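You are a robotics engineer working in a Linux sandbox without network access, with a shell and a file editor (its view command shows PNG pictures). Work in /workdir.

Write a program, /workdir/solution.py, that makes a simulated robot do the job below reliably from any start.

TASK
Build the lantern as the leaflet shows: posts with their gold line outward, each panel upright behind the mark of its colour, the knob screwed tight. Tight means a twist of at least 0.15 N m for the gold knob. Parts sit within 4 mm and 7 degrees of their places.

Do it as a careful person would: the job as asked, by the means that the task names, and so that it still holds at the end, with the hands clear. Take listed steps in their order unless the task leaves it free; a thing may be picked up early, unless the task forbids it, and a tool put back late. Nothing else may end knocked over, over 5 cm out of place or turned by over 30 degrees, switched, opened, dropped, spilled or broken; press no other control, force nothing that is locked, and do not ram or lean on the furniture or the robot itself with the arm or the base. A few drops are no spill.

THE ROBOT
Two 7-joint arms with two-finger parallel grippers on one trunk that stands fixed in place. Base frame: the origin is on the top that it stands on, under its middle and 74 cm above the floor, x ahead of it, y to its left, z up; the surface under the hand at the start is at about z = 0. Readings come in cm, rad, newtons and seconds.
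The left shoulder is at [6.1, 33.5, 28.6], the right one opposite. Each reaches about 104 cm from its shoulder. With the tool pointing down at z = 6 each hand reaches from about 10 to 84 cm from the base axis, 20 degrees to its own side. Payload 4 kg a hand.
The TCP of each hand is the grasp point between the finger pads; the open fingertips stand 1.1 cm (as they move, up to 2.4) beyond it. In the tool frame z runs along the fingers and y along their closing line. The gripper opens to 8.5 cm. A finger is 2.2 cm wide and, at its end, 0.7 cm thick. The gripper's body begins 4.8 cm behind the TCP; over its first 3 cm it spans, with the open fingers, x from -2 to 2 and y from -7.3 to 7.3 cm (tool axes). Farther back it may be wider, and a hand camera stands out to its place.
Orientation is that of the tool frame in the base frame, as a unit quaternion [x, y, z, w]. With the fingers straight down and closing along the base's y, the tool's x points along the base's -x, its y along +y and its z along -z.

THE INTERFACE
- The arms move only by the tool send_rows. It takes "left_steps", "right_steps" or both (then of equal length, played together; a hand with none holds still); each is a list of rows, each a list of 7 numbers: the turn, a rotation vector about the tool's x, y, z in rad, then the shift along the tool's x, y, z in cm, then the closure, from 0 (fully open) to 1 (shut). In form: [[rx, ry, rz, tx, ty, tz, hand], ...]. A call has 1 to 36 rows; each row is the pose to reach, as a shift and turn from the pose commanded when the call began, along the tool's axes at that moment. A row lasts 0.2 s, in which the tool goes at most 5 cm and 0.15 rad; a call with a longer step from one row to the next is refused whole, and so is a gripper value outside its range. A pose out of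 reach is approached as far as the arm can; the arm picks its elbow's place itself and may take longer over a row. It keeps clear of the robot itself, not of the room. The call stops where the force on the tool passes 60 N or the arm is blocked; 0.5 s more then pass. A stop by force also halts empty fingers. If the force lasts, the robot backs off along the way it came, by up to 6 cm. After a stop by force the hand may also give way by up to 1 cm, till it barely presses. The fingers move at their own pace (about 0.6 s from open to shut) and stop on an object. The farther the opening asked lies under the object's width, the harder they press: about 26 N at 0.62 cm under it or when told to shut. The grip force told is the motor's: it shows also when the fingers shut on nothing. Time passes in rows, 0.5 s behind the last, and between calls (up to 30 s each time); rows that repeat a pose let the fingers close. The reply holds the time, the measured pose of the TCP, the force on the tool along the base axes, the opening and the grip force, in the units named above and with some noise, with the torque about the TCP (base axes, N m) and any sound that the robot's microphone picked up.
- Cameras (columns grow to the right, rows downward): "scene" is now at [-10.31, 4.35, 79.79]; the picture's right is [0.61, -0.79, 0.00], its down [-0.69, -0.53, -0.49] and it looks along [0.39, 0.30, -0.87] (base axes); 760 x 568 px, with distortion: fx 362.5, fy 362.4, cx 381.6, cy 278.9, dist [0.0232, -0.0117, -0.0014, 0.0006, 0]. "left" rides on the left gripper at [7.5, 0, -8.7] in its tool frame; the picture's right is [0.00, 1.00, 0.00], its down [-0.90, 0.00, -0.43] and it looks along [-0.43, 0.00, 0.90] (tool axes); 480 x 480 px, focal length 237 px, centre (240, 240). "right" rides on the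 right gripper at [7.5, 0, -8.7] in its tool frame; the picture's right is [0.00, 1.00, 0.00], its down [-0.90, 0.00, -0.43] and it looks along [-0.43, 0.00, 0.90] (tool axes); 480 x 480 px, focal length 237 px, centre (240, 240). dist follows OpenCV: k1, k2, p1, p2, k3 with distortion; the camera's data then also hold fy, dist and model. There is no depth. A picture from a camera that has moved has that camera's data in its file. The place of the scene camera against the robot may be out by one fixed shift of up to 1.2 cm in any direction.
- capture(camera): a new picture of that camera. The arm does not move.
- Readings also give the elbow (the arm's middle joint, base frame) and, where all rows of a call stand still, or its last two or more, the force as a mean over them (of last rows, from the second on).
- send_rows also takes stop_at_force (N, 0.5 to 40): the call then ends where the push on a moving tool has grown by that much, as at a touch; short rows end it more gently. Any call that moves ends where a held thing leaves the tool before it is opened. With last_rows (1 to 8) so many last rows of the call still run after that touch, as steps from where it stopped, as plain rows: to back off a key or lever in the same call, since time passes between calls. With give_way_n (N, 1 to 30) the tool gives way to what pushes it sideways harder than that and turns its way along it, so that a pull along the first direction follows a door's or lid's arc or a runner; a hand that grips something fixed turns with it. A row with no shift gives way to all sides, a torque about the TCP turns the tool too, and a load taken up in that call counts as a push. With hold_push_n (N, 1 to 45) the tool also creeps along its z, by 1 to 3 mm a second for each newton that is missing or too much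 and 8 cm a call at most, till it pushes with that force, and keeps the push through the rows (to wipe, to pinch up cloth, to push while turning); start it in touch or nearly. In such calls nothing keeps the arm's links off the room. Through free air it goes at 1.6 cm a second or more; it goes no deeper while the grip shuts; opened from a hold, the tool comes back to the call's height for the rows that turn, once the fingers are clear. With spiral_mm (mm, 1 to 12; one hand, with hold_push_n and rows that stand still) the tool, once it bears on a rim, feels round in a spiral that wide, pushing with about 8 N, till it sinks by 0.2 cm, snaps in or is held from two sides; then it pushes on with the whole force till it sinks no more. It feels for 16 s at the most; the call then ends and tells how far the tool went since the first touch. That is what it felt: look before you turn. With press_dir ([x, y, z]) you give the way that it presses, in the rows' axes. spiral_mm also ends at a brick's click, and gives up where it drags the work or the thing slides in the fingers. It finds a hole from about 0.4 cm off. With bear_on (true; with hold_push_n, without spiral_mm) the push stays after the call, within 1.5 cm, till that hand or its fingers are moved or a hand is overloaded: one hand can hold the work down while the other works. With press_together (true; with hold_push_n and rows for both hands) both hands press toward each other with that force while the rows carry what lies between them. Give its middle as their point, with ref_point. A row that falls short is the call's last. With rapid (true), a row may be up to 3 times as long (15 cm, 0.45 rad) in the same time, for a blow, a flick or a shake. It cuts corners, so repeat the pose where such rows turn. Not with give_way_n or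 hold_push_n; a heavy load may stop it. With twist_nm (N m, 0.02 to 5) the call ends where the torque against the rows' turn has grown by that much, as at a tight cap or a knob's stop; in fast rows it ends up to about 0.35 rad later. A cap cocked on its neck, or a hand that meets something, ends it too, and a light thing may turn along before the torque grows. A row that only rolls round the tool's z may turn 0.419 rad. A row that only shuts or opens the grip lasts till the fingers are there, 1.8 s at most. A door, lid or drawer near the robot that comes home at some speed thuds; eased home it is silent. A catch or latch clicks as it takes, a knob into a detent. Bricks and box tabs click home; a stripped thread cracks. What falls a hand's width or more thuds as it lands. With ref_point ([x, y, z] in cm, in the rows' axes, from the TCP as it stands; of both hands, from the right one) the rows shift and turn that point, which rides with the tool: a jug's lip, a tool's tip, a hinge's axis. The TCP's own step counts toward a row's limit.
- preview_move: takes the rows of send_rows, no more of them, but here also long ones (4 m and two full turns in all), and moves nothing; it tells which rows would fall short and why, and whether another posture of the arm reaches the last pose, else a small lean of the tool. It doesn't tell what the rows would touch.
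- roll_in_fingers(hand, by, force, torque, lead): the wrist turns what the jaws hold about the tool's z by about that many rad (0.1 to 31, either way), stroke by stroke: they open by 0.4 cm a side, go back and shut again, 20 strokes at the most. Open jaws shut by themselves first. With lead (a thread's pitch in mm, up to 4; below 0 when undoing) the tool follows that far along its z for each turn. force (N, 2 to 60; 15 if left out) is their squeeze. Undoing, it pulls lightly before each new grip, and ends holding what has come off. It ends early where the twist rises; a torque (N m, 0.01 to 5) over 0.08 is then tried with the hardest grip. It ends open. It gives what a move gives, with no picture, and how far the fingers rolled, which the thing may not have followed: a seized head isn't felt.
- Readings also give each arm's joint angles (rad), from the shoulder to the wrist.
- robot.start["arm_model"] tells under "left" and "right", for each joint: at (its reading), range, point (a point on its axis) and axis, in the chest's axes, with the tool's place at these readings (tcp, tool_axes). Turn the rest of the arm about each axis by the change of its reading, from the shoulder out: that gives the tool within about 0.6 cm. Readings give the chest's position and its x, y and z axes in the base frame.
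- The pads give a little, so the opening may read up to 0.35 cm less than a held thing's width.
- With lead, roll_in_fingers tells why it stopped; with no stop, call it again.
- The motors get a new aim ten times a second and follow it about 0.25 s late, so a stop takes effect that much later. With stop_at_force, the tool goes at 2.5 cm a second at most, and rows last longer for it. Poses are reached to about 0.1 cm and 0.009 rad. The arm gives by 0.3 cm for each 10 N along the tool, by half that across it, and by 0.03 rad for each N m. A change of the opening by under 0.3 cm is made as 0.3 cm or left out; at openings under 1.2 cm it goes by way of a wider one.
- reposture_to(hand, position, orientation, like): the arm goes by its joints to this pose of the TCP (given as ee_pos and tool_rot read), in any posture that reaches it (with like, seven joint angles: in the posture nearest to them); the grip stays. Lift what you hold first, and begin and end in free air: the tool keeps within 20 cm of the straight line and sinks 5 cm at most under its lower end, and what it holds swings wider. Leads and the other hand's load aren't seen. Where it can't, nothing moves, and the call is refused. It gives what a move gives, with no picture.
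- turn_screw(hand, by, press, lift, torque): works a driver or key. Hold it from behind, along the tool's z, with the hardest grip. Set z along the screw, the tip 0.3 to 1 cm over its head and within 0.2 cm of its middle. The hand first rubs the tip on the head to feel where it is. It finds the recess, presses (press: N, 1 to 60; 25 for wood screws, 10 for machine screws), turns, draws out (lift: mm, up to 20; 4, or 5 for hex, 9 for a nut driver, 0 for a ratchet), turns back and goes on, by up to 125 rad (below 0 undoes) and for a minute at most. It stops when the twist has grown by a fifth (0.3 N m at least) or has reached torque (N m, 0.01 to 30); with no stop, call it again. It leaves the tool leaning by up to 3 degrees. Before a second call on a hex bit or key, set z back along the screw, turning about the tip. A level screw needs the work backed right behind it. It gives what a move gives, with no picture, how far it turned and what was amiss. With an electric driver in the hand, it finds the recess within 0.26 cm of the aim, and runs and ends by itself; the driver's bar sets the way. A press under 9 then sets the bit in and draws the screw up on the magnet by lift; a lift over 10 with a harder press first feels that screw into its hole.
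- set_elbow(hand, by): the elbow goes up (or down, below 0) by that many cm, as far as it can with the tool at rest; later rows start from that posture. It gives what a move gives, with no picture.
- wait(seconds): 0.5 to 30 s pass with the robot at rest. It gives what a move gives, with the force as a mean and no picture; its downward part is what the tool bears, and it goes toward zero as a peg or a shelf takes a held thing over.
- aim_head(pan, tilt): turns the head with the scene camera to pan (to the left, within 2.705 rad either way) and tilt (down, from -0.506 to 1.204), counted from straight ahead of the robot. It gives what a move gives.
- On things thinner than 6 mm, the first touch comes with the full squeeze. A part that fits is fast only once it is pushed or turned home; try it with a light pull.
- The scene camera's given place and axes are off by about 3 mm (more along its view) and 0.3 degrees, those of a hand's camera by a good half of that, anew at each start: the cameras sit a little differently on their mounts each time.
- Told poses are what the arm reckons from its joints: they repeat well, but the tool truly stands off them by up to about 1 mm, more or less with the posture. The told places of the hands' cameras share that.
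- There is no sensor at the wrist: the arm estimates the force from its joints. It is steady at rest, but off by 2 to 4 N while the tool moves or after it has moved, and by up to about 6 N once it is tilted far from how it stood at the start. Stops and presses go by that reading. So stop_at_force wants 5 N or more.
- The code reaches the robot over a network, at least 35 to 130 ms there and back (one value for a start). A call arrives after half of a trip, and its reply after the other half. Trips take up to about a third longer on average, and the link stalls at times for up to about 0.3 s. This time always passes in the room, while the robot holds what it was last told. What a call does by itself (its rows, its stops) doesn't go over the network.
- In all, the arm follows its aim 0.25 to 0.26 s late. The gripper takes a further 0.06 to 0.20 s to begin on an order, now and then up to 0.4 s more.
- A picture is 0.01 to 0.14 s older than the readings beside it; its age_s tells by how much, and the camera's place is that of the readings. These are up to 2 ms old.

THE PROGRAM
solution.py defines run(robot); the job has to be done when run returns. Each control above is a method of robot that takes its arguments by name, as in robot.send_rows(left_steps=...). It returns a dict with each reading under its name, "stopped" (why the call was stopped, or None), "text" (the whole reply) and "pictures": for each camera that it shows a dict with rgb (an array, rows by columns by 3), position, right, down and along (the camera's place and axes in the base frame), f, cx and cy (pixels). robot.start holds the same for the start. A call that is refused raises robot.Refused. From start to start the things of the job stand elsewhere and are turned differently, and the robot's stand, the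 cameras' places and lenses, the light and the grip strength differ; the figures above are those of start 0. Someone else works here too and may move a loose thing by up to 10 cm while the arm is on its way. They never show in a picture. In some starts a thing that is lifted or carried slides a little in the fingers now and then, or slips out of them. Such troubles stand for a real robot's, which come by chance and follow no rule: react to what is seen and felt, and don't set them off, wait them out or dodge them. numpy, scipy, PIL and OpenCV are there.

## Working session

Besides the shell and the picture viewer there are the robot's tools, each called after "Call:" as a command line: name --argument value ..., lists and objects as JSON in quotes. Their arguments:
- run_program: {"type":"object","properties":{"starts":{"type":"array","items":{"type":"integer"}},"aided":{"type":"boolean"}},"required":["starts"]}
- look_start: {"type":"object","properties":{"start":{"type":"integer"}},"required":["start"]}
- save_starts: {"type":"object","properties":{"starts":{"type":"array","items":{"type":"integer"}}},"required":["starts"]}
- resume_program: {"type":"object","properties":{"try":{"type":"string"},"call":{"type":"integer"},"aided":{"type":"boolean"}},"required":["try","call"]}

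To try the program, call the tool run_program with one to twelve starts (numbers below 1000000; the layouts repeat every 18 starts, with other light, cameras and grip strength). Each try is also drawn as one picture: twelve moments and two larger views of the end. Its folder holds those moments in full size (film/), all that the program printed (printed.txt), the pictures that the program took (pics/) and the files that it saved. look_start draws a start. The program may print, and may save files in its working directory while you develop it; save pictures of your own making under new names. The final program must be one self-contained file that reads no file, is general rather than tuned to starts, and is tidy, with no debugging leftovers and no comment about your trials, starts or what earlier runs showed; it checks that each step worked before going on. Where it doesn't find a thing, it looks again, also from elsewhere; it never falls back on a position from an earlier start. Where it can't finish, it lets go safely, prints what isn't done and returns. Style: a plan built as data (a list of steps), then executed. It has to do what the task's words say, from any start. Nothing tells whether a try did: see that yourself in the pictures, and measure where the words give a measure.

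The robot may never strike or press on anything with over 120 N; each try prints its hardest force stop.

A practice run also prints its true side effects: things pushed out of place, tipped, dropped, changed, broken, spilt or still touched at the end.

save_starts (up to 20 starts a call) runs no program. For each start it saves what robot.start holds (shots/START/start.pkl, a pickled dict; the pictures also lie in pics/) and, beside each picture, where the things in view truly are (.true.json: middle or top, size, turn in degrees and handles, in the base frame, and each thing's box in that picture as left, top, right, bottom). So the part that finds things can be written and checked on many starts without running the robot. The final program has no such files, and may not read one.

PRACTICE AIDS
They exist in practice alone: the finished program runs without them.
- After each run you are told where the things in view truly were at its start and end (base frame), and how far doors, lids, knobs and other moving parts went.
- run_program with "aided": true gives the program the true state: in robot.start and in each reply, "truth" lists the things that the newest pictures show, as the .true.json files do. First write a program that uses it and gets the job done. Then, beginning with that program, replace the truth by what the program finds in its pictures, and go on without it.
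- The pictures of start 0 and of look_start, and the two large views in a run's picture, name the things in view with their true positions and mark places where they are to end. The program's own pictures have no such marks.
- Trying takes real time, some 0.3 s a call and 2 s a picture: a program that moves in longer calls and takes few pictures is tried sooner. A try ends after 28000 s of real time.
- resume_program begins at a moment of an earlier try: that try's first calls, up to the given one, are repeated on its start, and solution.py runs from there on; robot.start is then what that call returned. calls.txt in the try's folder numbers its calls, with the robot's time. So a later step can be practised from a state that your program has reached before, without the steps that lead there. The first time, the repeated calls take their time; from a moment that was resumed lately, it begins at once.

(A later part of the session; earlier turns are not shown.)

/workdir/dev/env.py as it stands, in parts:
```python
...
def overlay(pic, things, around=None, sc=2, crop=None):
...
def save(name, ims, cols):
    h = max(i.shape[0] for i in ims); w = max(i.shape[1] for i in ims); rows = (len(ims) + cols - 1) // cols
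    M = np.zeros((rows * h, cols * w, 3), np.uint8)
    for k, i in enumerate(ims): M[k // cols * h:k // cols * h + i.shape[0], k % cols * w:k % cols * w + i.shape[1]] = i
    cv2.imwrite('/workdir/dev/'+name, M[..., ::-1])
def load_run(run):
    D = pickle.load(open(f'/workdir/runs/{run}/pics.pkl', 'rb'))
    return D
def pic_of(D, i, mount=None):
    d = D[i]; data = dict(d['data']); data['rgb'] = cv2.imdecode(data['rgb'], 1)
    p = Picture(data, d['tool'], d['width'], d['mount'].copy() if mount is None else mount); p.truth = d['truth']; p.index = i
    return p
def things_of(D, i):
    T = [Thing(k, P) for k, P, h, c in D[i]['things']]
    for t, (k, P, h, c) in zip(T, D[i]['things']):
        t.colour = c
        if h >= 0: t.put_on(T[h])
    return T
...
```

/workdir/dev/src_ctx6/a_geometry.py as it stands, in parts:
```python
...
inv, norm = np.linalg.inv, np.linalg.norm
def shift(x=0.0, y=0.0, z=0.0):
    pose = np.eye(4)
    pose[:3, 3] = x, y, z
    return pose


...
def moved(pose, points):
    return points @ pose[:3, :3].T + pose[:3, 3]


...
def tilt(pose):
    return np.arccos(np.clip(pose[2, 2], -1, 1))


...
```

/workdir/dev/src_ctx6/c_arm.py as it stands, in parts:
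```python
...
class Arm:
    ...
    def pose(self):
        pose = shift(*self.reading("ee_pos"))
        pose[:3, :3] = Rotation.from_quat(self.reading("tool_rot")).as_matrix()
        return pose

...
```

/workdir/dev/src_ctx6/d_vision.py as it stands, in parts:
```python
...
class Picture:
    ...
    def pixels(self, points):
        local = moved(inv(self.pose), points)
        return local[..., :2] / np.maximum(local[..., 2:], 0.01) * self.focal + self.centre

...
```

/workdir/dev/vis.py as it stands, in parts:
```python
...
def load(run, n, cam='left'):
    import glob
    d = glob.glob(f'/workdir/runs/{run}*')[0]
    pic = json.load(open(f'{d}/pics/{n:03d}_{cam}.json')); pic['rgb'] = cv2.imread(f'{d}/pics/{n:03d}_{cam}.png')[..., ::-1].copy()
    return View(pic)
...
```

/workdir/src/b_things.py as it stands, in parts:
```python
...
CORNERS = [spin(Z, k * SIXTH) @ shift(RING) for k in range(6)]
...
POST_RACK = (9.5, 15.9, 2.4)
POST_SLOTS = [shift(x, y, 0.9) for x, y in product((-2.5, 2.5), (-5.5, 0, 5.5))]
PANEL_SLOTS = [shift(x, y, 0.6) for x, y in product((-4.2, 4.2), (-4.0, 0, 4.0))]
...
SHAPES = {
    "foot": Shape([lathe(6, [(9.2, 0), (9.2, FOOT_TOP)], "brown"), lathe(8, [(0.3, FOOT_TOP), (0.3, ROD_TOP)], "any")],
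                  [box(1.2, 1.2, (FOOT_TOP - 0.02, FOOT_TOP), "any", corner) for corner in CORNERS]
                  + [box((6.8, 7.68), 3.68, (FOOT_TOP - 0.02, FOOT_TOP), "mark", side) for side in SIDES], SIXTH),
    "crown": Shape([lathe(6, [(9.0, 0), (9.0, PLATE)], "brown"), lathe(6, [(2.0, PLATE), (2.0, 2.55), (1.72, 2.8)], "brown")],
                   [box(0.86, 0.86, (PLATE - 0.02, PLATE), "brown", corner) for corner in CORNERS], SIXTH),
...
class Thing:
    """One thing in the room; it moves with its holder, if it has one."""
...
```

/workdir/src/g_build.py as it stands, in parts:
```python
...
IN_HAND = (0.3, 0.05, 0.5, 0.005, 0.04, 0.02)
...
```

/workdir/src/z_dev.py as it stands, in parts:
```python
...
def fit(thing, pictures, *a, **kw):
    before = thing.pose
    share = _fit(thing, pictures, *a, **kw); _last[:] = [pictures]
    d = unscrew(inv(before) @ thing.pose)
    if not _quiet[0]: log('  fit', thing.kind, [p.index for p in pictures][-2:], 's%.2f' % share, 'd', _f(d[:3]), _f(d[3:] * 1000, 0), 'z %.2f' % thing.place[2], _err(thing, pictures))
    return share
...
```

```bash
cd /workdir; cat > dev/t27.py <<'EOF'
exec(open('/workdir/dev/env.py').read())
ims=[]
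for run,ids in (('025_start39',(31,32,36)),('025_start36',(102,103,108))):
    D=load_run(run)
    for i in ids:
        T=things_of(D,i); part=T[D[i]['load']]; p=pic_of(D,i)
        ims.append(overlay(p,[part],sc=5,crop=(moved(part.pose,np.array([0,0,6.])),50))[:, 150:350] )
        ims.append(overlay(p,[],sc=5,crop=(moved(part.pose,np.array([0,0,6.])),50))[:, 150:350] )
        print(moved(inv(part.pose),p.pose[:3,3]))
save('o.png',ims,6)
EOF
python dev/t27.py; for r in runs/02[125]_*; do echo -n "$r: "; awk '/^ASSEMBLE/{k=$3} /^LOWER/{if(n!="")printf "%s%d ",substr(kk,1,2),n; n=0; kk=k} /TOUCH/{n++} END{printf "%s%d\n",substr(kk,1,2),n}' $r/log.txt; done
```

```text
[-0.176 -5.853 23.103]
[-0.277 -5.906 22.843]
[-0.41  -6.347 22.335]
[-0.092  9.251 19.634]
[-0.085  9.427 19.354]
[ 0.052 10.013 18.716]
runs/021_start1: la1
runs/021_start10: la1 po6 po1 po1 po1 po1 po0 pa1 pa0 pa0 pa0 pa0 pa46 pa0 pa0 pa1
runs/021_start11: la0 po0 po1 po1 po1 po1 po0 pa1 pa0 pa0 pa0 pa0 pa1 cr0 ro1 ro1 ro10
runs/021_start13: la3 po1 po1 po1 po1 po1 po1 pa0 pa0 pa1 pa0 pa0 pa1 cr2 ro1 ro0 ro1
runs/021_start14: la1 po0 po1 po1 po1 po4 po0 pa0 pa0 pa0 pa1 pa1 pa1 cr1 ro0 ro1
runs/021_start15: la0 po0 po1 po0 po0 po1 po0 pa1 pa23 pa17 pa0 pa0 pa0 pa0
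runs/021_start16: la1 po1 po1
runs/021_start2: la1 po1 po1 po1 po1 po1 po0 pa0 pa0 pa0 pa7 pa0 pa0 cr1 ro0 ro1 ro1 ro0
runs/021_start4: la1 po1 po1 po1 po1 po1 po1 pa1 pa23 pa37 pa0 pa1 pa1 pa0 pa1 cr1 ro0
runs/021_start5: la1 po1 po1 po1 po1 po1 po1 pa0 pa7 pa0 pa0 pa0 pa0 cr9 ro3
runs/021_start6: la0 po0 po1 po1 po1 po1 po0 pa1 pa1 pa1 pa1 pa1 pa0 cr1 ro1 ro1 ro7 ro0 ro1
runs/021_start8: la2 po1 po1 po1 po0 po0 po0 pa1 pa3 pa0 pa42 pa0 pa0 pa6
runs/022_start18: la1 la1 po1 po3 po1 po1 po20 po1 pa0
runs/022_start21: la2
runs/022_start23: la1 po1 po1 po1 po1 po1 po18 pa0 pa0 pa0 pa0 pa0 pa0 cr1 ro1 ro1 ro1
runs/022_start25: la1 la1 po1 po1 po1 po1 po2 po1 pa0 pa0 pa0 pa0 pa0
runs/022_start29: la1 po2 po1 po1
runs/022_start35: la1 po2 po1 po12 po1 po10 po1 pa0 pa0 pa2 pa0 pa7
runs/025_start36: la1 la1 po1 po1 po1 po35 po5 po1
runs/025_start39: la1 po15
runs/025_start43: la1 la1 po1 po1 po1 po1 po1 po1 pa0 pa0 pa0 pa0 pa0 pa0 cr1 ro1 ro1
runs/025_start47: la1 po1 po1 po1 po1 po1 po1 pa0 pa0 pa0 pa0 pa1 pa0 pa0 pa0 cr1 ro1 ro1 ro1 ro1
runs/025_start49: la1 po1 po1 po1 po1 po1 po1 pa0 pa0 pa0 pa0 pa0 pa0 cr1 ro1 ro1
runs/025_start53: la1 po1 po1 po1 po1 po1 po1 pa0 pa0 pa1
```

View /workdir/dev/o.png

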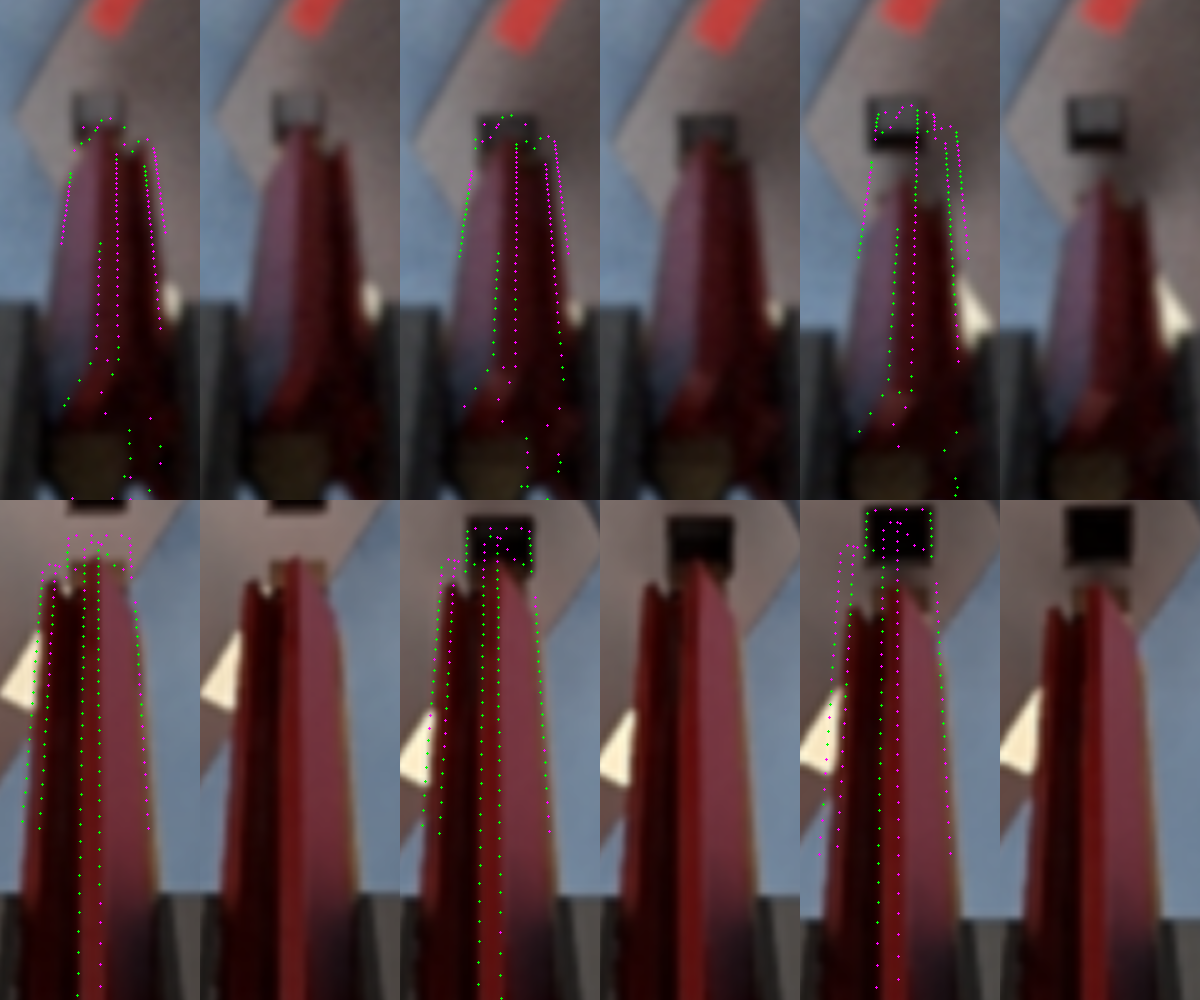

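```bash
cd /workdir; cat > dev/t28.py <<'EOF'
exec(open('/workdir/dev/env.py').read())
import os
def build():
    S=[]
    for f in sorted(glob.glob('/workdir/runs/02[125]_*')):
        if not os.path.exists(f+'/pics.pkl'): continue
        D=load_run(f.split('/')[-1]); ep=None
        for i,d in enumerate(D):
            if d['load'] is None or 'things' not in d or d['things'][d['load']][0]!='post': ep=None; continue
            P=d['things'][d['load']][1]
            if tilt(P)>.3: continue
            if ep is None: ep=dict(run=f[-11:].strip('/_'),prior=inv(d['tool'])@P,pics=[]); S.append(ep)
            c=[t for t in d['truth'] if t['name'].endswith('post')]; mid=moved(P,SHAPES['post'].solid.middle)
            t=min(c,key=lambda t:norm(mid-t['centre'])) if c else None
            ep['pics'].append(dict(i=i,d={k:d[k] for k in('data','tool','width','mount')}|dict(truth=[]),t=t,P=P,foot=[x[1] for x in d['things'] if x[0]=='foot'][0]))
    pickle.dump(S,open('/workdir/dev/posts.pkl','wb'))
if __name__=='__main__':
    build(); S=pickle.load(open('/workdir/dev/posts.pkl','rb')); print(len(S),sum(len(e['pics']) for e in S))
    for e in S:
        q=next((q for q in e['pics'] if abs(q['P'][2,3]-5.6)<.8 and min(norm((q['foot']@c)[:2,3]-q['P'][:2,3]) for c in CORNERS)<.6),None)
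        if not q or not q['t']: continue
        tool=q['d']['tool']; P=tool@e['prior']; err=q['t']['centre']-moved(P,SHAPES['post'].solid.middle); fx=np.cross(tool[:3,1],Z)
        print(e['run'],q['i'],'n%d'%len(e['pics']),'lean %.0f'%np.degrees(np.arcsin(tool[2,0])),'%.2f %.2f %.2f'%(err@fx,err@tool[:3,1],err[2]),'t%d'%q['t']['tilt'],end=' | ')
EOF
python dev/t28.py | sed 's/_start/_/g'
```

```text
118 477
021_10 27 n8 lean 18 0.06 -0.03 0.10 t1 | 021_10 41 n3 lean 10 0.02 -0.04 -0.10 t0 | 021_10 50 n3 lean 10 0.01 -0.07 -0.10 t0 | 021_10 59 n3 lean 18 -0.02 -0.02 -0.08 t0 | 021_10 80 n3 lean 10 -0.05 0.01 -0.05 t0 | 021_10 89 n3 lean 18 -0.03 -0.04 -0.05 t0 | 021_11 27 n3 lean 18 0.01 -0.06 -0.01 t0 | 021_11 36 n3 lean 18 0.07 -0.00 -0.08 t0 | 021_11 45 n3 lean 18 0.04 -0.02 -0.10 t0 | 021_11 54 n3 lean 10 0.07 -0.04 -0.07 t0 | 021_11 62 n3 lean 0 0.09 -0.01 -0.07 t0 | 021_11 70 n3 lean 10 0.05 -0.02 -0.10 t0 | 021_13 29 n3 lean 18 0.09 -0.04 -0.07 t0 | 021_13 38 n3 lean 10 0.05 0.12 -0.07 t0 | 021_13 47 n3 lean 18 0.13 0.05 0.33 t1 | 021_13 56 n3 lean 18 0.20 0.02 0.12 t1 | 021_13 65 n3 lean 10 0.03 -0.06 -0.06 t0 | 021_13 73 n3 lean 0 0.02 -0.02 0.14 t0 | 021_14 27 n3 lean 18 -0.05 -0.05 -0.01 t0 | 021_14 36 n3 lean 18 -0.06 -0.09 -0.10 t0 | 021_14 45 n3 lean 18 -0.03 0.06 -0.04 t0 | 021_14 54 n3 lean 10 -0.04 0.02 -0.02 t0 | 021_14 63 n6 lean 18 0.08 -0.09 0.08 t1 | 021_14 74 n3 lean -18 0.08 0.05 -0.02 t0 | 021_15 27 n3 lean 18 -0.00 0.04 -0.02 t1 | 021_15 36 n3 lean 10 0.12 -0.01 0.16 t1 | 021_15 45 n3 lean 18 0.03 0.03 -0.09 t1 | 021_15 54 n3 lean 18 -0.02 0.02 -0.04 t0 | 021_15 62 n3 lean -18 0.15 0.01 -0.03 t0 | 021_15 70 n3 lean 10 0.10 -0.00 0.22 t1 | 021_16 27 n3 lean 18 0.02 -0.07 -0.09 t0 | 021_16 49 n3 lean 10 0.03 0.01 -0.07 t0 | 021_2 27 n3 lean 18 -0.04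 0.01 -0.02 t0 | 021_2 36 n3 lean 18 -0.07 0.01 -0.14 t0 | 021_2 45 n3 lean 10 -0.01 -0.05 -0.09 t0 | 021_2 54 n3 lean 18 -0.11 -0.02 -0.09 t0 | 021_2 63 n3 lean 18 -0.05 -0.04 -0.13 t0 | 021_2 71 n3 lean -18 -0.01 0.04 0.20 t1 | 021_4 27 n3 lean 18 -0.03 0.03 -0.02 t1 | 021_4 36 n3 lean 18 0.10 0.03 -0.10 t0 | 021_4 45 n3 lean 18 0.05 -0.03 -0.04 t0 | 021_4 54 n3 lean 10 0.11 -0.06 -0.07 t1 | 021_4 63 n3 lean 18 0.01 -0.03 -0.03 t0 | 021_4 71 n3 lean -18 -0.02 0.01 -0.06 t0 | 021_5 27 n3 lean 10 -0.04 -0.06 -0.07 t0 | 021_5 36 n3 lean 18 -0.05 -0.02 -0.13 t0 | 021_5 45 n3 lean 18 -0.05 -0.05 -0.09 t0 | 021_5 54 n3 lean 18 0.01 -0.00 -0.03 t0 | 021_5 63 n3 lean 10 -0.05 -0.05 -0.11 t0 | 021_5 71 n3 lean -0 -0.00 0.02 0.29 t0 | 021_6 33 n3 lean 18 0.00 -0.05 -0.15 t0 | 021_6 42 n3 lean 18 -0.10 -0.01 -0.04 t0 | 021_6 51 n3 lean 10 -0.03 0.04 -0.04 t0 | 021_6 60 n3 lean 18 0.03 -0.01 -0.10 t0 | 021_6 69 n3 lean 18 0.03 -0.02 -0.09 t0 | 021_6 78 n3 lean 10 0.04 0.09 -0.08 t0 | 021_8 46 n3 lean 18 -0.02 -0.06 -0.13 t0 | 021_8 55 n3 lean 18 0.04 0.01 -0.06 t0 | 021_8 64 n3 lean 18 -0.04 -0.00 -0.11 t0 | 021_8 73 n3 lean 18 0.03 0.03 0.16 t2 | 021_8 81 n3 lean -0 -0.05 0.01 -0.04 t0 | 021_8 89 n3 lean 10 0.04 -0.04 -0.07 t0 | 022_18 38 n3 lean -18 0.10 -0.07 -0.08 t0 | 022_18 45 n5 lean -18 0.10 -0.07 -0.08 t0 | 022_18 54 n3 lean -18 0.14 -0.02 -0.07 t0 | 022_18 61 n3 lean -10 0.08 -0.04 -0.03 t0 | 022_18 69 n22 lean 10 0.03 0.01 -0.07 t0 | 022_18 96 n3 lean -25 0.19 0.02 -0.11 t1 | 022_23 27 n3 lean 10 0.11 0.02 -0.07 t0 | 022_23 36 n3 lean 18 0.09 0.01 -0.09 t0 | 022_23 45 n3 lean 18 0.10 0.01 -0.05 t0 | 022_23 54 n3 lean 18 0.04 0.03 -0.13 t0 | 022_23 63 n3 lean 10 0.06 0.02 -0.06 t0 | 022_23 71 n20 lean -0 0.19 0.00 -0.09 t0 | 022_25 43 n3 lean 18 0.06 0.00 -0.08 t1 | 022_25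 52 n3 lean 18 0.07 0.03 -0.10 t0 | 022_25 61 n3 lean 18 0.12 -0.00 -0.06 t0 | 022_25 70 n3 lean 18 0.04 0.05 -0.06 t0 | 022_25 79 n4 lean 10 0.06 -0.08 -0.04 t0 | 022_25 89 n3 lean 10 0.04 -0.00 -0.06 t0 | 022_29 27 n4 lean 18 -0.06 -0.01 -0.04 t0 | 022_29 37 n3 lean 18 -0.01 -0.04 -0.10 t0 | 022_29 46 n3 lean 18 -0.05 0.05 -0.07 t0 | 022_35 27 n4 lean 18 0.13 -0.09 -0.03 t0 | 022_35 37 n3 lean 18 0.12 0.04 -0.05 t0 | 022_35 46 n14 lean 18 0.03 -0.11 -0.01 t1 | 022_35 66 n3 lean 10 -0.04 -0.01 -0.13 t0 | 022_35 74 n12 lean -10 0.05 -0.03 -0.06 t0 | 022_35 91 n3 lean 18 0.02 0.08 -0.08 t0 | 025_36 44 n3 lean -18 0.11 0.05 -0.11 t0 | 025_36 51 n3 lean -18 0.04 0.02 -0.04 t0 | 025_36 58 n3 lean -18 0.03 -0.00 -0.10 t0 | 025_36 100 n43 lean -10 0.08 -0.05 0.23 t1 | 025_39 29 n17 lean 10 -0.04 -0.05 -0.00 t0 | 025_43 32 n3 lean 10 -0.04 -0.00 -0.08 t0 | 025_43 41 n3 lean 18 -0.06 -0.02 -0.02 t0 | 025_43 50 n3 lean 18 0.02 -0.05 -0.08 t0 | 025_43 59 n3 lean 18 0.05 0.01 -0.06 t1 | 025_43 68 n3 lean 18 0.03 -0.03 -0.15 t0 | 025_43 77 n3 lean 18 0.08 -0.00 -0.13 t0 | 025_47 27 n3 lean 10 0.10 0.09 -0.13 t0 | 025_47 36 n3 lean 18 -0.04 0.05 -0.08 t0 | 025_47 45 n3 lean 18 -0.06 0.01 -0.08 t0 | 025_47 54 n3 lean 18 0.10 -0.03 -0.16 t0 | 025_47 63 n3 lean 10 -0.02 -0.04 -0.04 t0 | 025_47 72 n3 lean 10 0.06 -0.02 -0.10 t0 | 025_49 27 n3 lean 10 0.18 -0.00 -0.07 t0 | 025_49 36 n3 lean 10 0.08 -0.04 -0.01 t0 | 025_49 45 n3 lean 18 0.26 -0.03 -0.07 t1 | 025_49 54 n3 lean 18 0.06 -0.05 -0.08 t0 | 025_49 63 n3 lean 18 0.04 -0.06 -0.05 t0 | 025_49 72 n3 lean 18 0.04 -0.04 -0.11 t0 | 025_53 27 n3 lean 18 -0.01 -0.04 -0.10 t0 | 025_53 36 n3 lean 18 0.04 -0.04 -0.12 t0 | 025_53 45 n3 lean 18 -0.05 -0.07 -0.01 t1 | 025_53 54 n3 lean 10 -0.07 -0.07 0.01 t0 | 025_53 62 n3 lean -10 0.10 0.04 -0.02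 t0 | 025_53 70 n3 lean 18 0.00 0.01 -0.05 t0 | 
```

```bash
cd /workdir; sed -i 's/POST_SLOTS = \[shift(x, y, 0.9)/POST_SLOTS = [shift(x, y, 0.8)/' src/b_things.py; cat > dev/t29.py <<'EOF'
exec(open('/workdir/dev/env.py').read())
S=pickle.load(open('/workdir/dev/posts.pkl','rb'))
def P_(q): return pic_of([q['d']],0)
def blue(p,P):
    c=p.pixels(P[:3,3]).astype(int); m=p.maps[c[1]-16:c[1]-7,c[0]-12:c[0]+12,0]; return (m>.5).mean()
if __name__=='__main__':
  ims=[];R=[]
  for e in S:
    for q in e['pics'][:3]:
        p=P_(q); tool=q['d']['tool']; P=tool@e['prior']@shift(z=-.1)
        if blue(p,P)<.95: continue
        part=Thing('post',P); s=fit(part,[p],[part],IN_HAND,tool,reaches=(5,3,2,1.5))
        fx=np.cross(tool[:3,1],Z); d=part.place-P[:3,3]; err=q['t']['centre']-part.middle if q['t'] else np.full(3,np.nan)
        R.append((np.degrees(np.arcsin(tool[2,0])),s,d@fx,d@tool[:3,1],d[2],err@fx,err[2]))
        if len(ims)<24 and len(R)%2: ims.append(overlay(p,[part],sc=4,crop=(moved(part.pose,np.array([0,0,7.])),45))[:, 110:250] ); print(e['run'],q['i'],np.round(R[-1],2))
        break
  R=np.array(R); print(len(R))
  for l in np.unique(R[:,0].round()): r=R[R[:,0].round()==l]; print(l,len(r),np.nanmedian(r,0)[1:],np.nanstd(r,0)[1:])
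  save('o.png',ims,8)
EOF
python dev/t29.py
```

```text
021_start10 28 [17.95  0.41  0.05  0.02  0.09  0.06  0.12]
021_start10 51 [10.16  0.71  0.07 -0.04  0.2  -0.03 -0.13]
021_start10 90 [17.76  0.67  0.07  0.02  0.01 -0.11  0.02]
021_start11 37 [17.91  0.55  0.1   0.07 -0.   -0.03 -0.02]
021_start11 55 [ 9.95  0.52  0.11 -0.03  0.2   0.03 -0.11]
021_start11 71 [10.09  0.41  0.18  0.02  0.08 -0.07 -0.02]
021_start13 48 [18.01  0.48  0.18 -0.01 -0.    0.06  0.45]
021_start13 66 [ 9.99  0.63  0.24  0.09  0.09 -0.04 -0.05]
021_start14 28 [18.33  0.68  0.08 -0.   -0.06 -0.15  0.11]
021_start14 46 [17.81  0.66  0.12  0.04  0.01 -0.12 -0.04]
021_start14 64 [18.07  0.42  0.15 -0.02  0.04  0.03  0.21]
021_start15 28 [17.99  0.64  0.06 -0.03 -0.03 -0.08  0.03]
021_start15 46 [18.08  0.71  0.11  0.03  0.04 -0.07  0.01]
021_start15 63 [-17.95   0.82   0.34  -0.02   0.13  -0.03  -0.12]
021_start16 28 [18.03  0.64  0.11 -0.01 -0.03 -0.06  0.04]
021_start2 28 [17.99  0.64  0.07 -0.03  0.03 -0.06 -0.04]
021_start2 64 [17.96  0.67  0.06 -0.04 -0.   -0.12  0.03]
021_start4 28 [17.83  0.59  0.01  0.05  0.   -0.06  0.  ]
021_start4 46 [17.97  0.6  -0.03  0.03 -0.05 -0.    0.08]
021_start4 64 [17.88  0.59 -0.08 -0.    0.08  0.01 -0.04]
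021_start5 28 [ 9.99  0.74  0.1   0.02  0.1  -0.18 -0.07]
021_start5 46 [18.    0.75  0.02 -0.03  0.05 -0.06  0.02]
021_start5 72 [-0.2   0.73  0.26 -0.03  0.   -0.07  0.42]
021_start6 52 [ 9.97  0.58  0.17  0.    0.03 -0.17 -0.04]
104
-25.0 1 [ 0.775  0.272  0.023  0.133 -0.03  -0.103] [0. 0. 0. 0. 0. 0.]
-18.0 8 [ 0.752  0.231  0.013  0.112 -0.022 -0.06 ] [0.085 0.149 0.043 0.096 0.091 0.048]
-10.0 4 [ 0.676  0.207  0.019  0.078 -0.083 -0.007] [0.027 0.04  0.051 0.111 0.023 0.068]
0.0 5 [ 0.711  0.258 -0.043  0.001 -0.074  0.099] [0.125 0.077 0.02  0.082 0.054 0.152]
10.0 28 [ 0.64   0.116 -0.033  0.079 -0.049 -0.038] [0.097 0.068 0.056 0.101 0.067 0.086]
18.0 58 [ 0.649  0.097 -0.004  0.013 -0.062  0.025] [0.089 0.062 0.035 0.046 0.062 0.086]
```

View /workdir/dev/o.png

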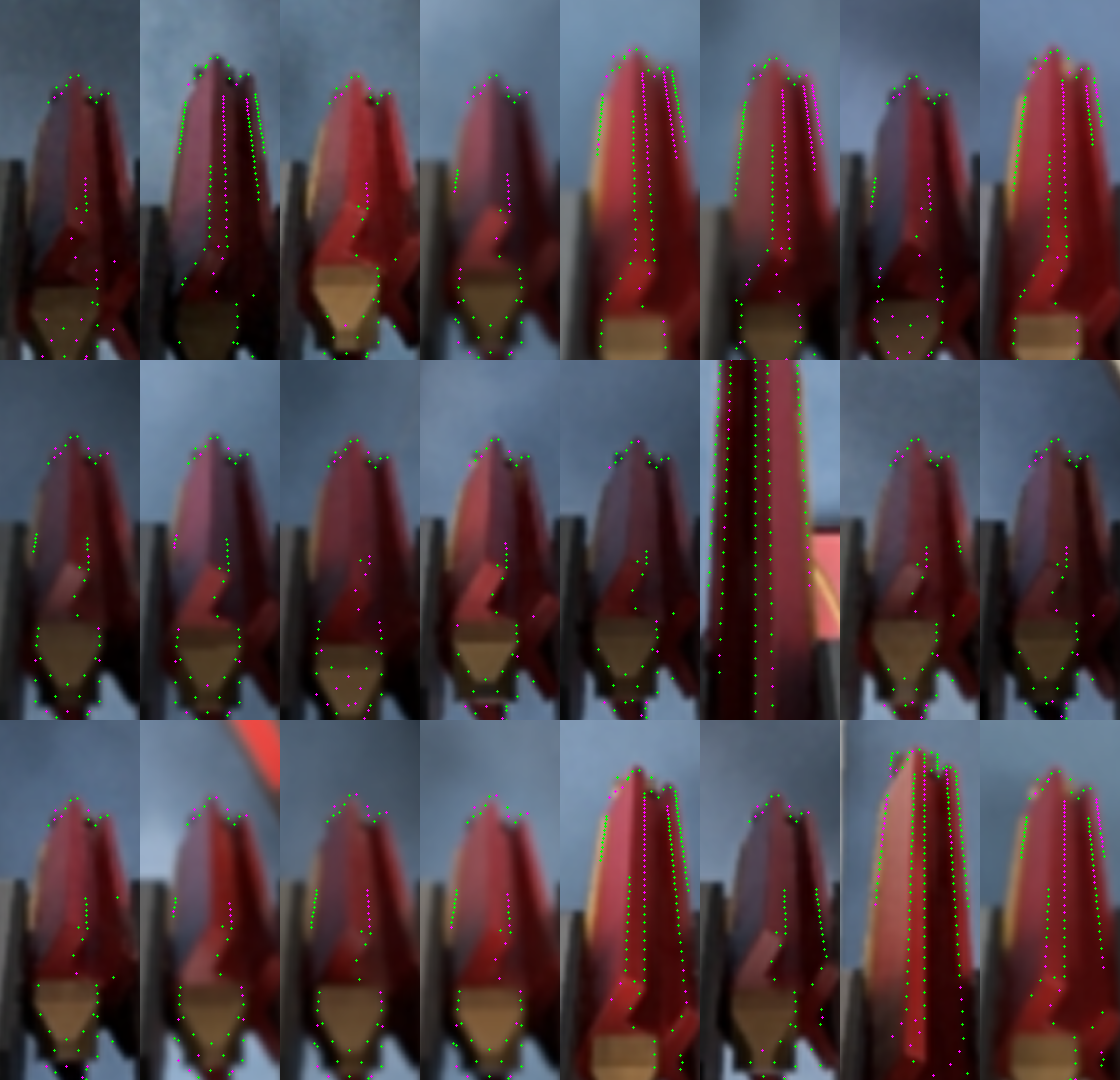

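```bash
cd /workdir; F='grep -v "^  agree\|^  search\|fit [a-z ]*\[.*s0.[0-5]"'; awk '/^ASSEMBLE.*panel/{n++} n>=4' runs/025_start47/log.txt | awk '/^RECOVER/{r=1;print} /^FIND_LOST|^ASSEMBLE|^SCREW/{r=0} !r' | cut -c1-170 | grep -v "^  agree\|^  search\|panel rack\|best foot" | head -64
```

```text
ASSEMBLE #343 panel
 moves panel ['7.0@-25', '7.1@32', '9.2@40'] q [0.44 0.36 0.40 2.37 0.17 0.75 -2.57] [-0.38 0.58 0.00 1.65 -0.27 0.51 0.52] 0.6s
  best panel [100, 101] [0.61 0.48 0.36] d [-0.06 0.02 0.00] [-3 -0 2] z 0.60 T [0.09 -0.14 0.01] yaw -0.0 tilt 2/2
  pinch panel t743 w 6.16 lean -25
  fit foot [102, 103] s0.75 d [-0.08 -0.12 0.00] [0 0 -0] z 0.00 T [0.07 -0.04 0.05] yaw 0.1 tilt 0/0
  fit foot [102, 103] s0.76 d [0.00 -0.21 0.00] [0 0 -1] z 0.00 T [0.09 -0.02 0.05] yaw 0.2 tilt 0/0
LOWER #362
  best panel [104] [0.18 0.12 0.11] d [0.01 0.27 -0.82] [33 -1 2] z 15.16 T [2.26 0.10 1.64] yaw 0.2 tilt 38/2
CHECK_SEATED #368 panel
  fit foot [105, 106] s0.81 d [0.00 -0.06 0.00] [0 0 1] z 0.00 T [0.05 -0.02 0.05] yaw 0.2 tilt 0/0
  fit panel [105, 106] s0.27 d [0.02 -0.03 0.08] [-6 9 -6] z 2.08 T [-2.68 -5.57 -0.08] yaw -59.5 tilt 0/1
  TROUBLE check_seated the panel does not sit in its place
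  TROUBLE assemble the panel does not sit in its place
RECOVER #372
FIND_LOST #389 panel
  best panel [116, 117] [0.32 0.32 0.29] d [0.15 0.26 0.00] [-69 -0 27] z 2.00 T [-3.30 -5.54 0.01] yaw -61.4 tilt 0/4
  fallen panel 0.29 [67.3 54.0 0.2] 82
  fit panel [116, 117] s0.85 d [-0.21 -0.05 0.35] [-135 87 -124] z 0.30 T [0.06 -0.10 -0.08] yaw -0.7 tilt 90/90
  fit panel [116, 117] s0.85 d [-0.25 1.96 0.36] [208 -62 214] z 0.27 T [0.06 -0.10 -0.08] yaw -0.7 tilt 90/90
  fit panel [116, 117] s0.85 d [-0.74 -0.20 0.04] [113 61 -135] z 0.30 T [0.06 -0.10 -0.08] yaw -0.7 tilt 90/90
  fit panel [116, 117] s0.85 d [-0.42 1.97 0.58] [180 78 163] z 0.27 T [0.06 -0.10 -0.08] yaw -0.7 tilt 90/90
  fit panel [116, 117] s0.85 d [-0.60 -1.46 -0.81] [-94 37 201] z 0.26 T [0.06 -0.10 -0.08] yaw -0.7 tilt 90/90
  fit panel [116, 117] s0.85 d [-0.50 1.73 0.38] [184 53 269] z 0.27 T [0.06 -0.10 -0.08] yaw -0.7 tilt 90/90
EXAMINE #398 panel
  fit panel [120, 121] s0.91 d [-0.03 0.06 0.03] [2 -0 0] z 0.24 T [0.02 -0.10 -0.03] yaw -0.7 tilt 90/90
  best panel [120, 121] [1.46 1.46 0.95] d [-0.00 0.00 -0.00] [0 0 -0] z 0.24 T [0.02 -0.10 -0.03] yaw -0.7 tilt 90/90
  fit panel [120, 121] s0.92 d [0.00 -0.00 -0.00] [-0 -0 0] z 0.24 T [0.02 -0.10 -0.03] yaw -0.7 tilt 90/90
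ASSEMBLE #408 panel
SET_ASIDE #408 panel
 moves panel ['5.6@32'] q [0.21 0.46 0.00 2.26 0.34 0.94 0.26] [-0.77 0.72 0.00 1.43 -0.60 1.18 -1.10] 0.2s
 moves panel ['4.0@-25'] q [-0.06 0.45 0.00 2.17 0.41 0.88 -2.65] [-0.71 0.69 0.00 1.43 -0.48 1.13 1.93] 0.6s
 moves panel ['4.7@-18'] q [-0.24 0.34 0.00 2.30 0.40 0.72 -2.48] [-0.38 0.75 0.00 1.25 -0.21 1.38 2.48] 0.7s
 moves panel ['5.5@-25'] q [-0.25 0.38 0.00 2.32 0.54 0.77 -2.59] [-0.22 0.76 0.00 1.29 0.42 1.29 -2.10] 0.7s
 moves panel ['4.8@40'] q [-1.26 1.28 0.00 0.89 -0.74 1.52 2.33] [-0.83 0.77 0.00 1.42 -0.72 1.25 -0.98] 0.1s
 moves panel ['4.9@32'] q [-1.42 1.40 -0.40 0.77 -0.46 1.54 2.20] [-0.16 0.81 0.00 1.25 0.52 1.36 0.97] 0.1s
 moves panel ['8.0@90'] q [-0.20 1.23 0.00 0.66 -0.00 1.25 -2.11] [-0.88 0.92 0.00 1.30 0.00 0.93 1.69] 0.3s
  fit panel [122, 123] s0.92 d [0.02 0.00 0.01] [0 -1 -0] z 0.20 T [0.02 -0.09 -0.00] yaw -0.7 tilt 90/90
  pinch panel t927 w 6.16 lean 90
LOWER #422
  best panel [124] [0.87 0.87 0.47] d [0.03 -0.01 0.01] [11 -1 -1] z 5.58 T [0.06 -0.02 -0.07] yaw 0.1 tilt 90/89
   #425 send t950 [43.29 78.14 3.87] e [-0.02 0.06 0.43] F [1 -2 1] w 6.16 TOUCH
EXAMINE #427 panel
  fit panel [127, 128] s0.97 d [0.04 0.20 0.05] [4 -2 3] z 2.40 T [0.02 -0.04 -0.02] yaw 0.3 tilt 90/90
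  best panel [127, 128] [1.50 1.50 1.02] d [0.00 0.00 0.00] [0 -0 0] z 2.39 T [0.02 -0.04 -0.02] yaw 0.3 tilt 90/90
  fit panel [127, 128] s0.97 d [0.00 0.00 0.00] [0 -0 -0] z 2.39 T [0.02 -0.04 -0.02] yaw 0.3 tilt 90/90
 moves panel ['4.8@32'] q [-1.42 1.40 -0.40 0.77 -0.46 1.54 2.20] [-0.16 0.81 0.00 1.25 0.52 1.36 0.97] 0.1s
  fit panel [129, 130] s0.88 d [-0.03 0.00 0.00] [0 2 -0] z 2.39 T [0.04 -0.02 -0.02] yaw 0.4 tilt 90/90
  pinch panel t997 w 6.16 lean 32
  fit foot [132, 133] s0.68 d [0.07 0.03 0.00] [0 0 11] z 0.00 T [-0.05 -0.05 0.05] yaw 0.0 tilt 0/0
  fit foot [132, 133] s0.73 d [-0.03 0.03 0.00] [0 0 -41] z 0.00 T [-0.02 -0.07 0.05] yaw 0.1 tilt 0/0
  fit foot [132, 133] s0.29 d [0.07 0.03 0.00] [0 0 -9] z 0.00 T [-0.94 1.19 0.05] yaw -14.9 tilt 0/0
LOWER #457
  best panel [134] [0.78 0.77 0.36] d [0.08 -0.03 -0.13] [-20 -3 2] z 15.83 T [0.02 -0.10 -0.03] yaw -0.6 tilt 1/1
CHECK_SEATED #463 panel
  fit foot [135, 136] s0.68 d [0.10 0.00 0.00] [0 0 4] z 0.00 T [-0.08 -0.02 0.05] yaw -0.1 tilt 0/0
  fit foot [135, 136] s0.78 d [0.15 -0.17 0.00] [0 0 -0] z 0.00 T [-0.07 0.01 0.05] yaw 0.4 tilt 0/0
  fit panel [135, 136] s0.90 d [-0.02 0.08 -0.04] [-0 1 9] z 1.96 T [0.07 -0.05 0.04] yaw -0.6 tilt 0/0
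  TROUBLE check_seated the panel does not sit in its place
  TROUBLE assemble the panel does not sit in its place
RECOVER #467
FIND_LOST #484 panel
  best panel [146, 147] [0.67 0.56 0.46] d [-0.08 0.09 0.06] [0 -3 14] z 2.06 T [0.14 -0.01 -0.06] yaw -0.9 tilt 0/0
ASSEMBLE #493 panel
ASSEMBLE #493 panel
```

```bash
cd /workdir; awk '/^ASSEMBLE.*panel/{n++} n>=3' runs/025_start53/log.txt | awk '/^RECOVER/{r=1;print} /^FIND_LOST|^ASSEMBLE|^SCREW|^PUT/{r=0} !r' | cut -c1-170 | grep -v "^  agree\|^  search" | head -64
```

```text
ASSEMBLE #321 panel
 moves panel ['6.0@-25'] q [-0.28 0.34 0.00 2.36 0.49 0.74 -2.59] [-0.19 0.60 0.00 1.61 0.55 0.78 -1.41] 0.5s
  fit panel rack [93, 94] s0.81 d [-0.02 -0.08 0.00] [0 0 0] z 0.00 
  best panel [93, 94] [0.72 0.50 0.46] d [0.01 0.01 0.00] [4 -0 1] z 0.60 T [-0.05 0.08 0.00] yaw -0.3 tilt 2/2
  pinch panel t698 w 6.16 lean -25
  fit foot [95, 96] s0.32 d [-0.02 -0.05 0.00] [0 0 1] z 0.00 T [-1.59 -4.22 2.35] yaw -0.1 tilt 24/0
  best foot [95, 96] [0.33] d [-0.00 -0.00 0.00] [0 0 -2] z 0.00 T [-1.59 -4.21 2.35] yaw 0.0 tilt 24/0
  best foot [95, 96] [0.32 0.27 0.26] d [-0.00 0.00 0.00] [0 0 1] z 0.00 T [-1.59 -4.21 2.35] yaw -0.0 tilt 24/0
  TROUBLE assemble the foot is not where it was
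RECOVER #340
PUT_BACK #340
LOWER #342
  best panel [97] [0.21 0.20 0.16] d [0.03 -0.12 -0.74] [-7 -3 6] z 12.29 T [-1.39 1.19 1.12] yaw -0.5 tilt 23/2
   #345 send t724 [23.16 48.06 11.92] e [0.05 -0.01 0.70] F [0 -0 1] w 6.16 TOUCH
  fit roof [103, 104] s0.77 d [0.13 0.13 0.00] [0 0 0] z 0.00 T [0.01 0.12 0.00] yaw -0.4 tilt 0/0
  fit roof [103, 104] s0.77 d [-0.07 -0.07 0.00] [0 0 16] z 0.00 T [0.01 0.12 0.00] yaw -0.4 tilt 0/0
  fit roof [103, 104] s0.24 d [0.36 0.15 0.00] [0 0 9] z 0.00 T [1.10 -0.49 0.00] yaw -25.9 tilt 0/0
  fit roof [103, 104] s0.18 d [0.11 -0.02 0.00] [0 0 2] z 0.00 T [-0.42 -2.34 0.00] yaw 26.4 tilt 0/0
  fit roof [103, 104] s0.18 d [0.20 0.03 0.00] [0 0 27] z 0.00 T [1.78 1.34 0.00] yaw -27.3 tilt 0/0
  fit roof [103, 104] s0.20 d [0.07 -0.01 0.00] [0 0 53] z 0.00 T [2.92 -1.57 0.00] yaw 20.1 tilt 0/0
  fit roof [103, 104] s0.24 d [-0.27 0.05 0.00] [0 0 -37] z 0.00 T [-0.00 1.89 0.00] yaw -20.7 tilt 0/0
  best roof [103, 104] [0.77 0.77] d [0.00 0.00 0.00] [0 0 0] z 0.00 T [0.01 0.12 0.00] yaw -0.4 tilt 0/0
  best roof [103, 104] [0.77 0.77 0.77] d [-0.00 -0.00 0.00] [0 0 0] z 0.00 T [0.01 0.12 0.00] yaw -0.4 tilt 0/0
  fit foot [103, 104] s0.68 d [0.02 -0.07 0.00] [0 0 -3] z 0.00 T [-0.13 0.17 0.05] yaw 0.2 tilt 0/0
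  fit foot [103, 104] s0.82 d [-0.25 0.17 0.00] [0 0 -4] z 0.00 T [-0.13 0.18 0.05] yaw 0.0 tilt 0/0
  best foot [103, 104] [0.68 0.68] d [0.00 0.00 0.00] [0 0 -2] z 0.00 T [-0.13 0.17 0.05] yaw 0.2 tilt 0/0
  best foot [103, 104] [0.68 0.41 0.37] d [0.00 0.00 0.00] [0 0 -0] z 0.00 T [-0.13 0.17 0.05] yaw 0.2 tilt 0/0
  fit crown [103, 104] s0.76 d [0.55 -0.00 0.00] [0 0 -3] z 0.00 T [-0.09 0.14 0.00] yaw -0.0 tilt 0/0
  fit crown [103, 104] s0.76 d [-0.06 0.24 0.00] [0 0 78] z 0.00 T [-0.10 0.14 0.00] yaw 0.1 tilt 0/0
  fit crown [103, 104] s0.76 d [0.63 -0.93 0.00] [0 0 102] z 0.00 T [-0.09 0.14 0.00] yaw 0.0 tilt 0/0
  fit crown [103, 104] s0.35 d [0.41 0.34 0.00] [0 0 -65] z 0.00 T [1.50 1.24 0.00] yaw -3.6 tilt 0/0
  fit crown [103, 104] s0.33 d [1.29 0.07 0.00] [0 0 -48] z 0.00 T [0.88 -0.40 0.00] yaw 29.4 tilt 0/0
  fit crown [103, 104] s0.25 d [-0.17 0.35 0.00] [0 0 64] z 0.00 T [2.80 3.74 0.00] yaw -27.7 tilt 0/0
  fit crown [103, 104] s0.25 d [0.04 0.09 0.00] [0 0 67] z 0.00 T [2.62 4.84 0.00] yaw -29.3 tilt 0/0
  best crown [103, 104] [0.76 0.76] d [-0.00 0.00 0.00] [0 0 1] z 0.00 T [-0.09 0.14 0.00] yaw -0.0 tilt 0/0
  best crown [103, 104] [0.76 0.76 0.76] d [-0.00 -0.00 0.00] [0 0 -0] z 0.00 T [-0.09 0.14 0.00] yaw -0.0 tilt 0/0
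  fit post rack [103, 104] s0.91 d [0.02 -0.09 0.00] [0 0 6] z 0.00 
  fit panel rack [103, 104] s0.87 d [-0.02 -0.06 0.00] [0 0 -1] z 0.00 
  fit knob [103, 104] s0.83 d [0.00 0.07 -0.28] [4 0 -0] z 1.33 T [-0.08 0.10 -0.03] yaw -0.0 tilt 90/90
ASSEMBLE #364 panel
 moves panel ['6.0@-25'] q [-0.28 0.34 0.00 2.36 0.49 0.74 -2.60] [-0.19 0.60 0.00 1.61 0.54 0.78 -1.41] 0.4s
  fit panel rack [106, 107] s0.66 d [-0.01 0.08 0.00] [0 0 2] z 0.00 
  fit panel rack [106, 107] s0.48 d [0.22 -0.19 0.00] [0 0 -8] z 0.00 
  fit panel rack [106, 107] s0.34 d [0.04 -0.12 0.00] [0 0 -18] z 0.00 
  best panel rack [106, 107] [0.66] d [-0.85 -0.00 0.00] [0 0 1] z 0.00 
  best panel rack [106, 107] [0.66 0.55 0.52] d [-0.00 -0.00 0.00] [0 0 0] z 0.00 
  best panel [106, 107] [0.27 0.22 0.20] d [0.02 0.00 0.00] [40 0 -0] z 0.60 T [-1.58 1.30 0.60] yaw -0.3 tilt 23/0
  TROUBLE assemble the panel is not in its slot
RECOVER #374
FIND_LOST #391 panel
  best panel [117, 118] [0.36 0.35 0.31] d [-0.09 0.04 0.15] [10 1 -12] z 0.75 T [-1.54 1.37 0.45] yaw 0.4 tilt 23/1
  fallen panel 0.10 [17.5 45.6 2.5] 80
  fit panel [117, 118] s0.34 d [2.15 -0.77 -0.18] [-36 -198 -250] z 4.60 T [0.79 0.13 2.02] yaw 84.0 tilt 23/90
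  fit panel [117, 118] s0.34 d [-0.81 0.46 -0.10] [57 112 -216] z 11.17 T [0.34 0.42 0.01] yaw 5.9 tilt 23/148
  fit panel [117, 118] s0.27 d [1.19 -0.48 -0.19] [-75 -262 -243] z 6.17 T [0.64 -0.40 2.10] yaw 53.4 tilt 23/108
  fit panel [117, 118] s0.40 d [0.52 -1.18 -0.20] [-112 -105 192] z 3.27 T [1.50 -0.73 2.67] yaw -84.4 tilt 23/83
  fit panel [117, 118] s0.39 d [-1.26 -2.08 0.87] [-202 49 -360] z 2.59 T [1.12 -0.09 4.54] yaw 89.8 tilt 23/96
  fit panel [117, 118] s0.57 d [0.80 0.83 0.45] [19 -11 -643] z 2.20 T [1.18 -0.04 4.36] yaw 90.0 tilt 23/90
EXAMINE #400 panel
  fit panel [121, 122] s0.66 d [0.11 0.24 0.01] [5 -2 -20] z 1.95 T [1.26 -0.09 4.58] yaw 89.9 tilt 23/89
  best panel [121, 122] [0.87 0.87 0.82] d [-0.00 0.05 10.78] [3132 -13 2] z 2.03 T [1.25 -0.11 4.58] yaw 89.8 tilt 23/90
  fit panel [121, 122] s0.45 d [-0.00 -0.00 -0.00] [-1 0 0] z 2.03 T [1.25 -0.11 4.58] yaw 89.8 tilt 23/90
ASSEMBLE #408 panel
SET_ASIDE #408 panel
```

```bash
cd /workdir; sed -n 322,340p runs/025_start53/calls.txt | cut -c1-260; cat > dev/t30.py <<'EOF'
exec(open('/workdir/dev/env.py').read())
ims=[]
for run,ids in (('025_start53',(94,95,97)),('025_start47',(101,102,104))):
    D=load_run(run)
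    for i in ids:
        T=things_of(D,i); p=pic_of(D,i)
        ims.append(overlay(p,[T[D[i]['load']]] if D[i]['load'] is not None else [],sc=1))
save('o.png',ims,3)
EOF
python dev/t30.py
```

```text
322 683.7 s reposture_to
323 685.1 s send_rows
324 685.1 s capture
325 687.0 s send_rows
326 687.0 s capture
327 688.7 s send_rows
328 690.2 s send_rows
329 690.3 s capture
330 692.0 s send_rows
331 695.7 s send_rows
332 697.5 s send_rows
333 699.0 s send_rows
334 701.0 s send_rows
335 702.5 s reposture_to
336 706.0 s reposture_to
337 706.1 s capture
338 708.6 s send_rows
339 708.6 s capture
340 710.9 s send_rows
```

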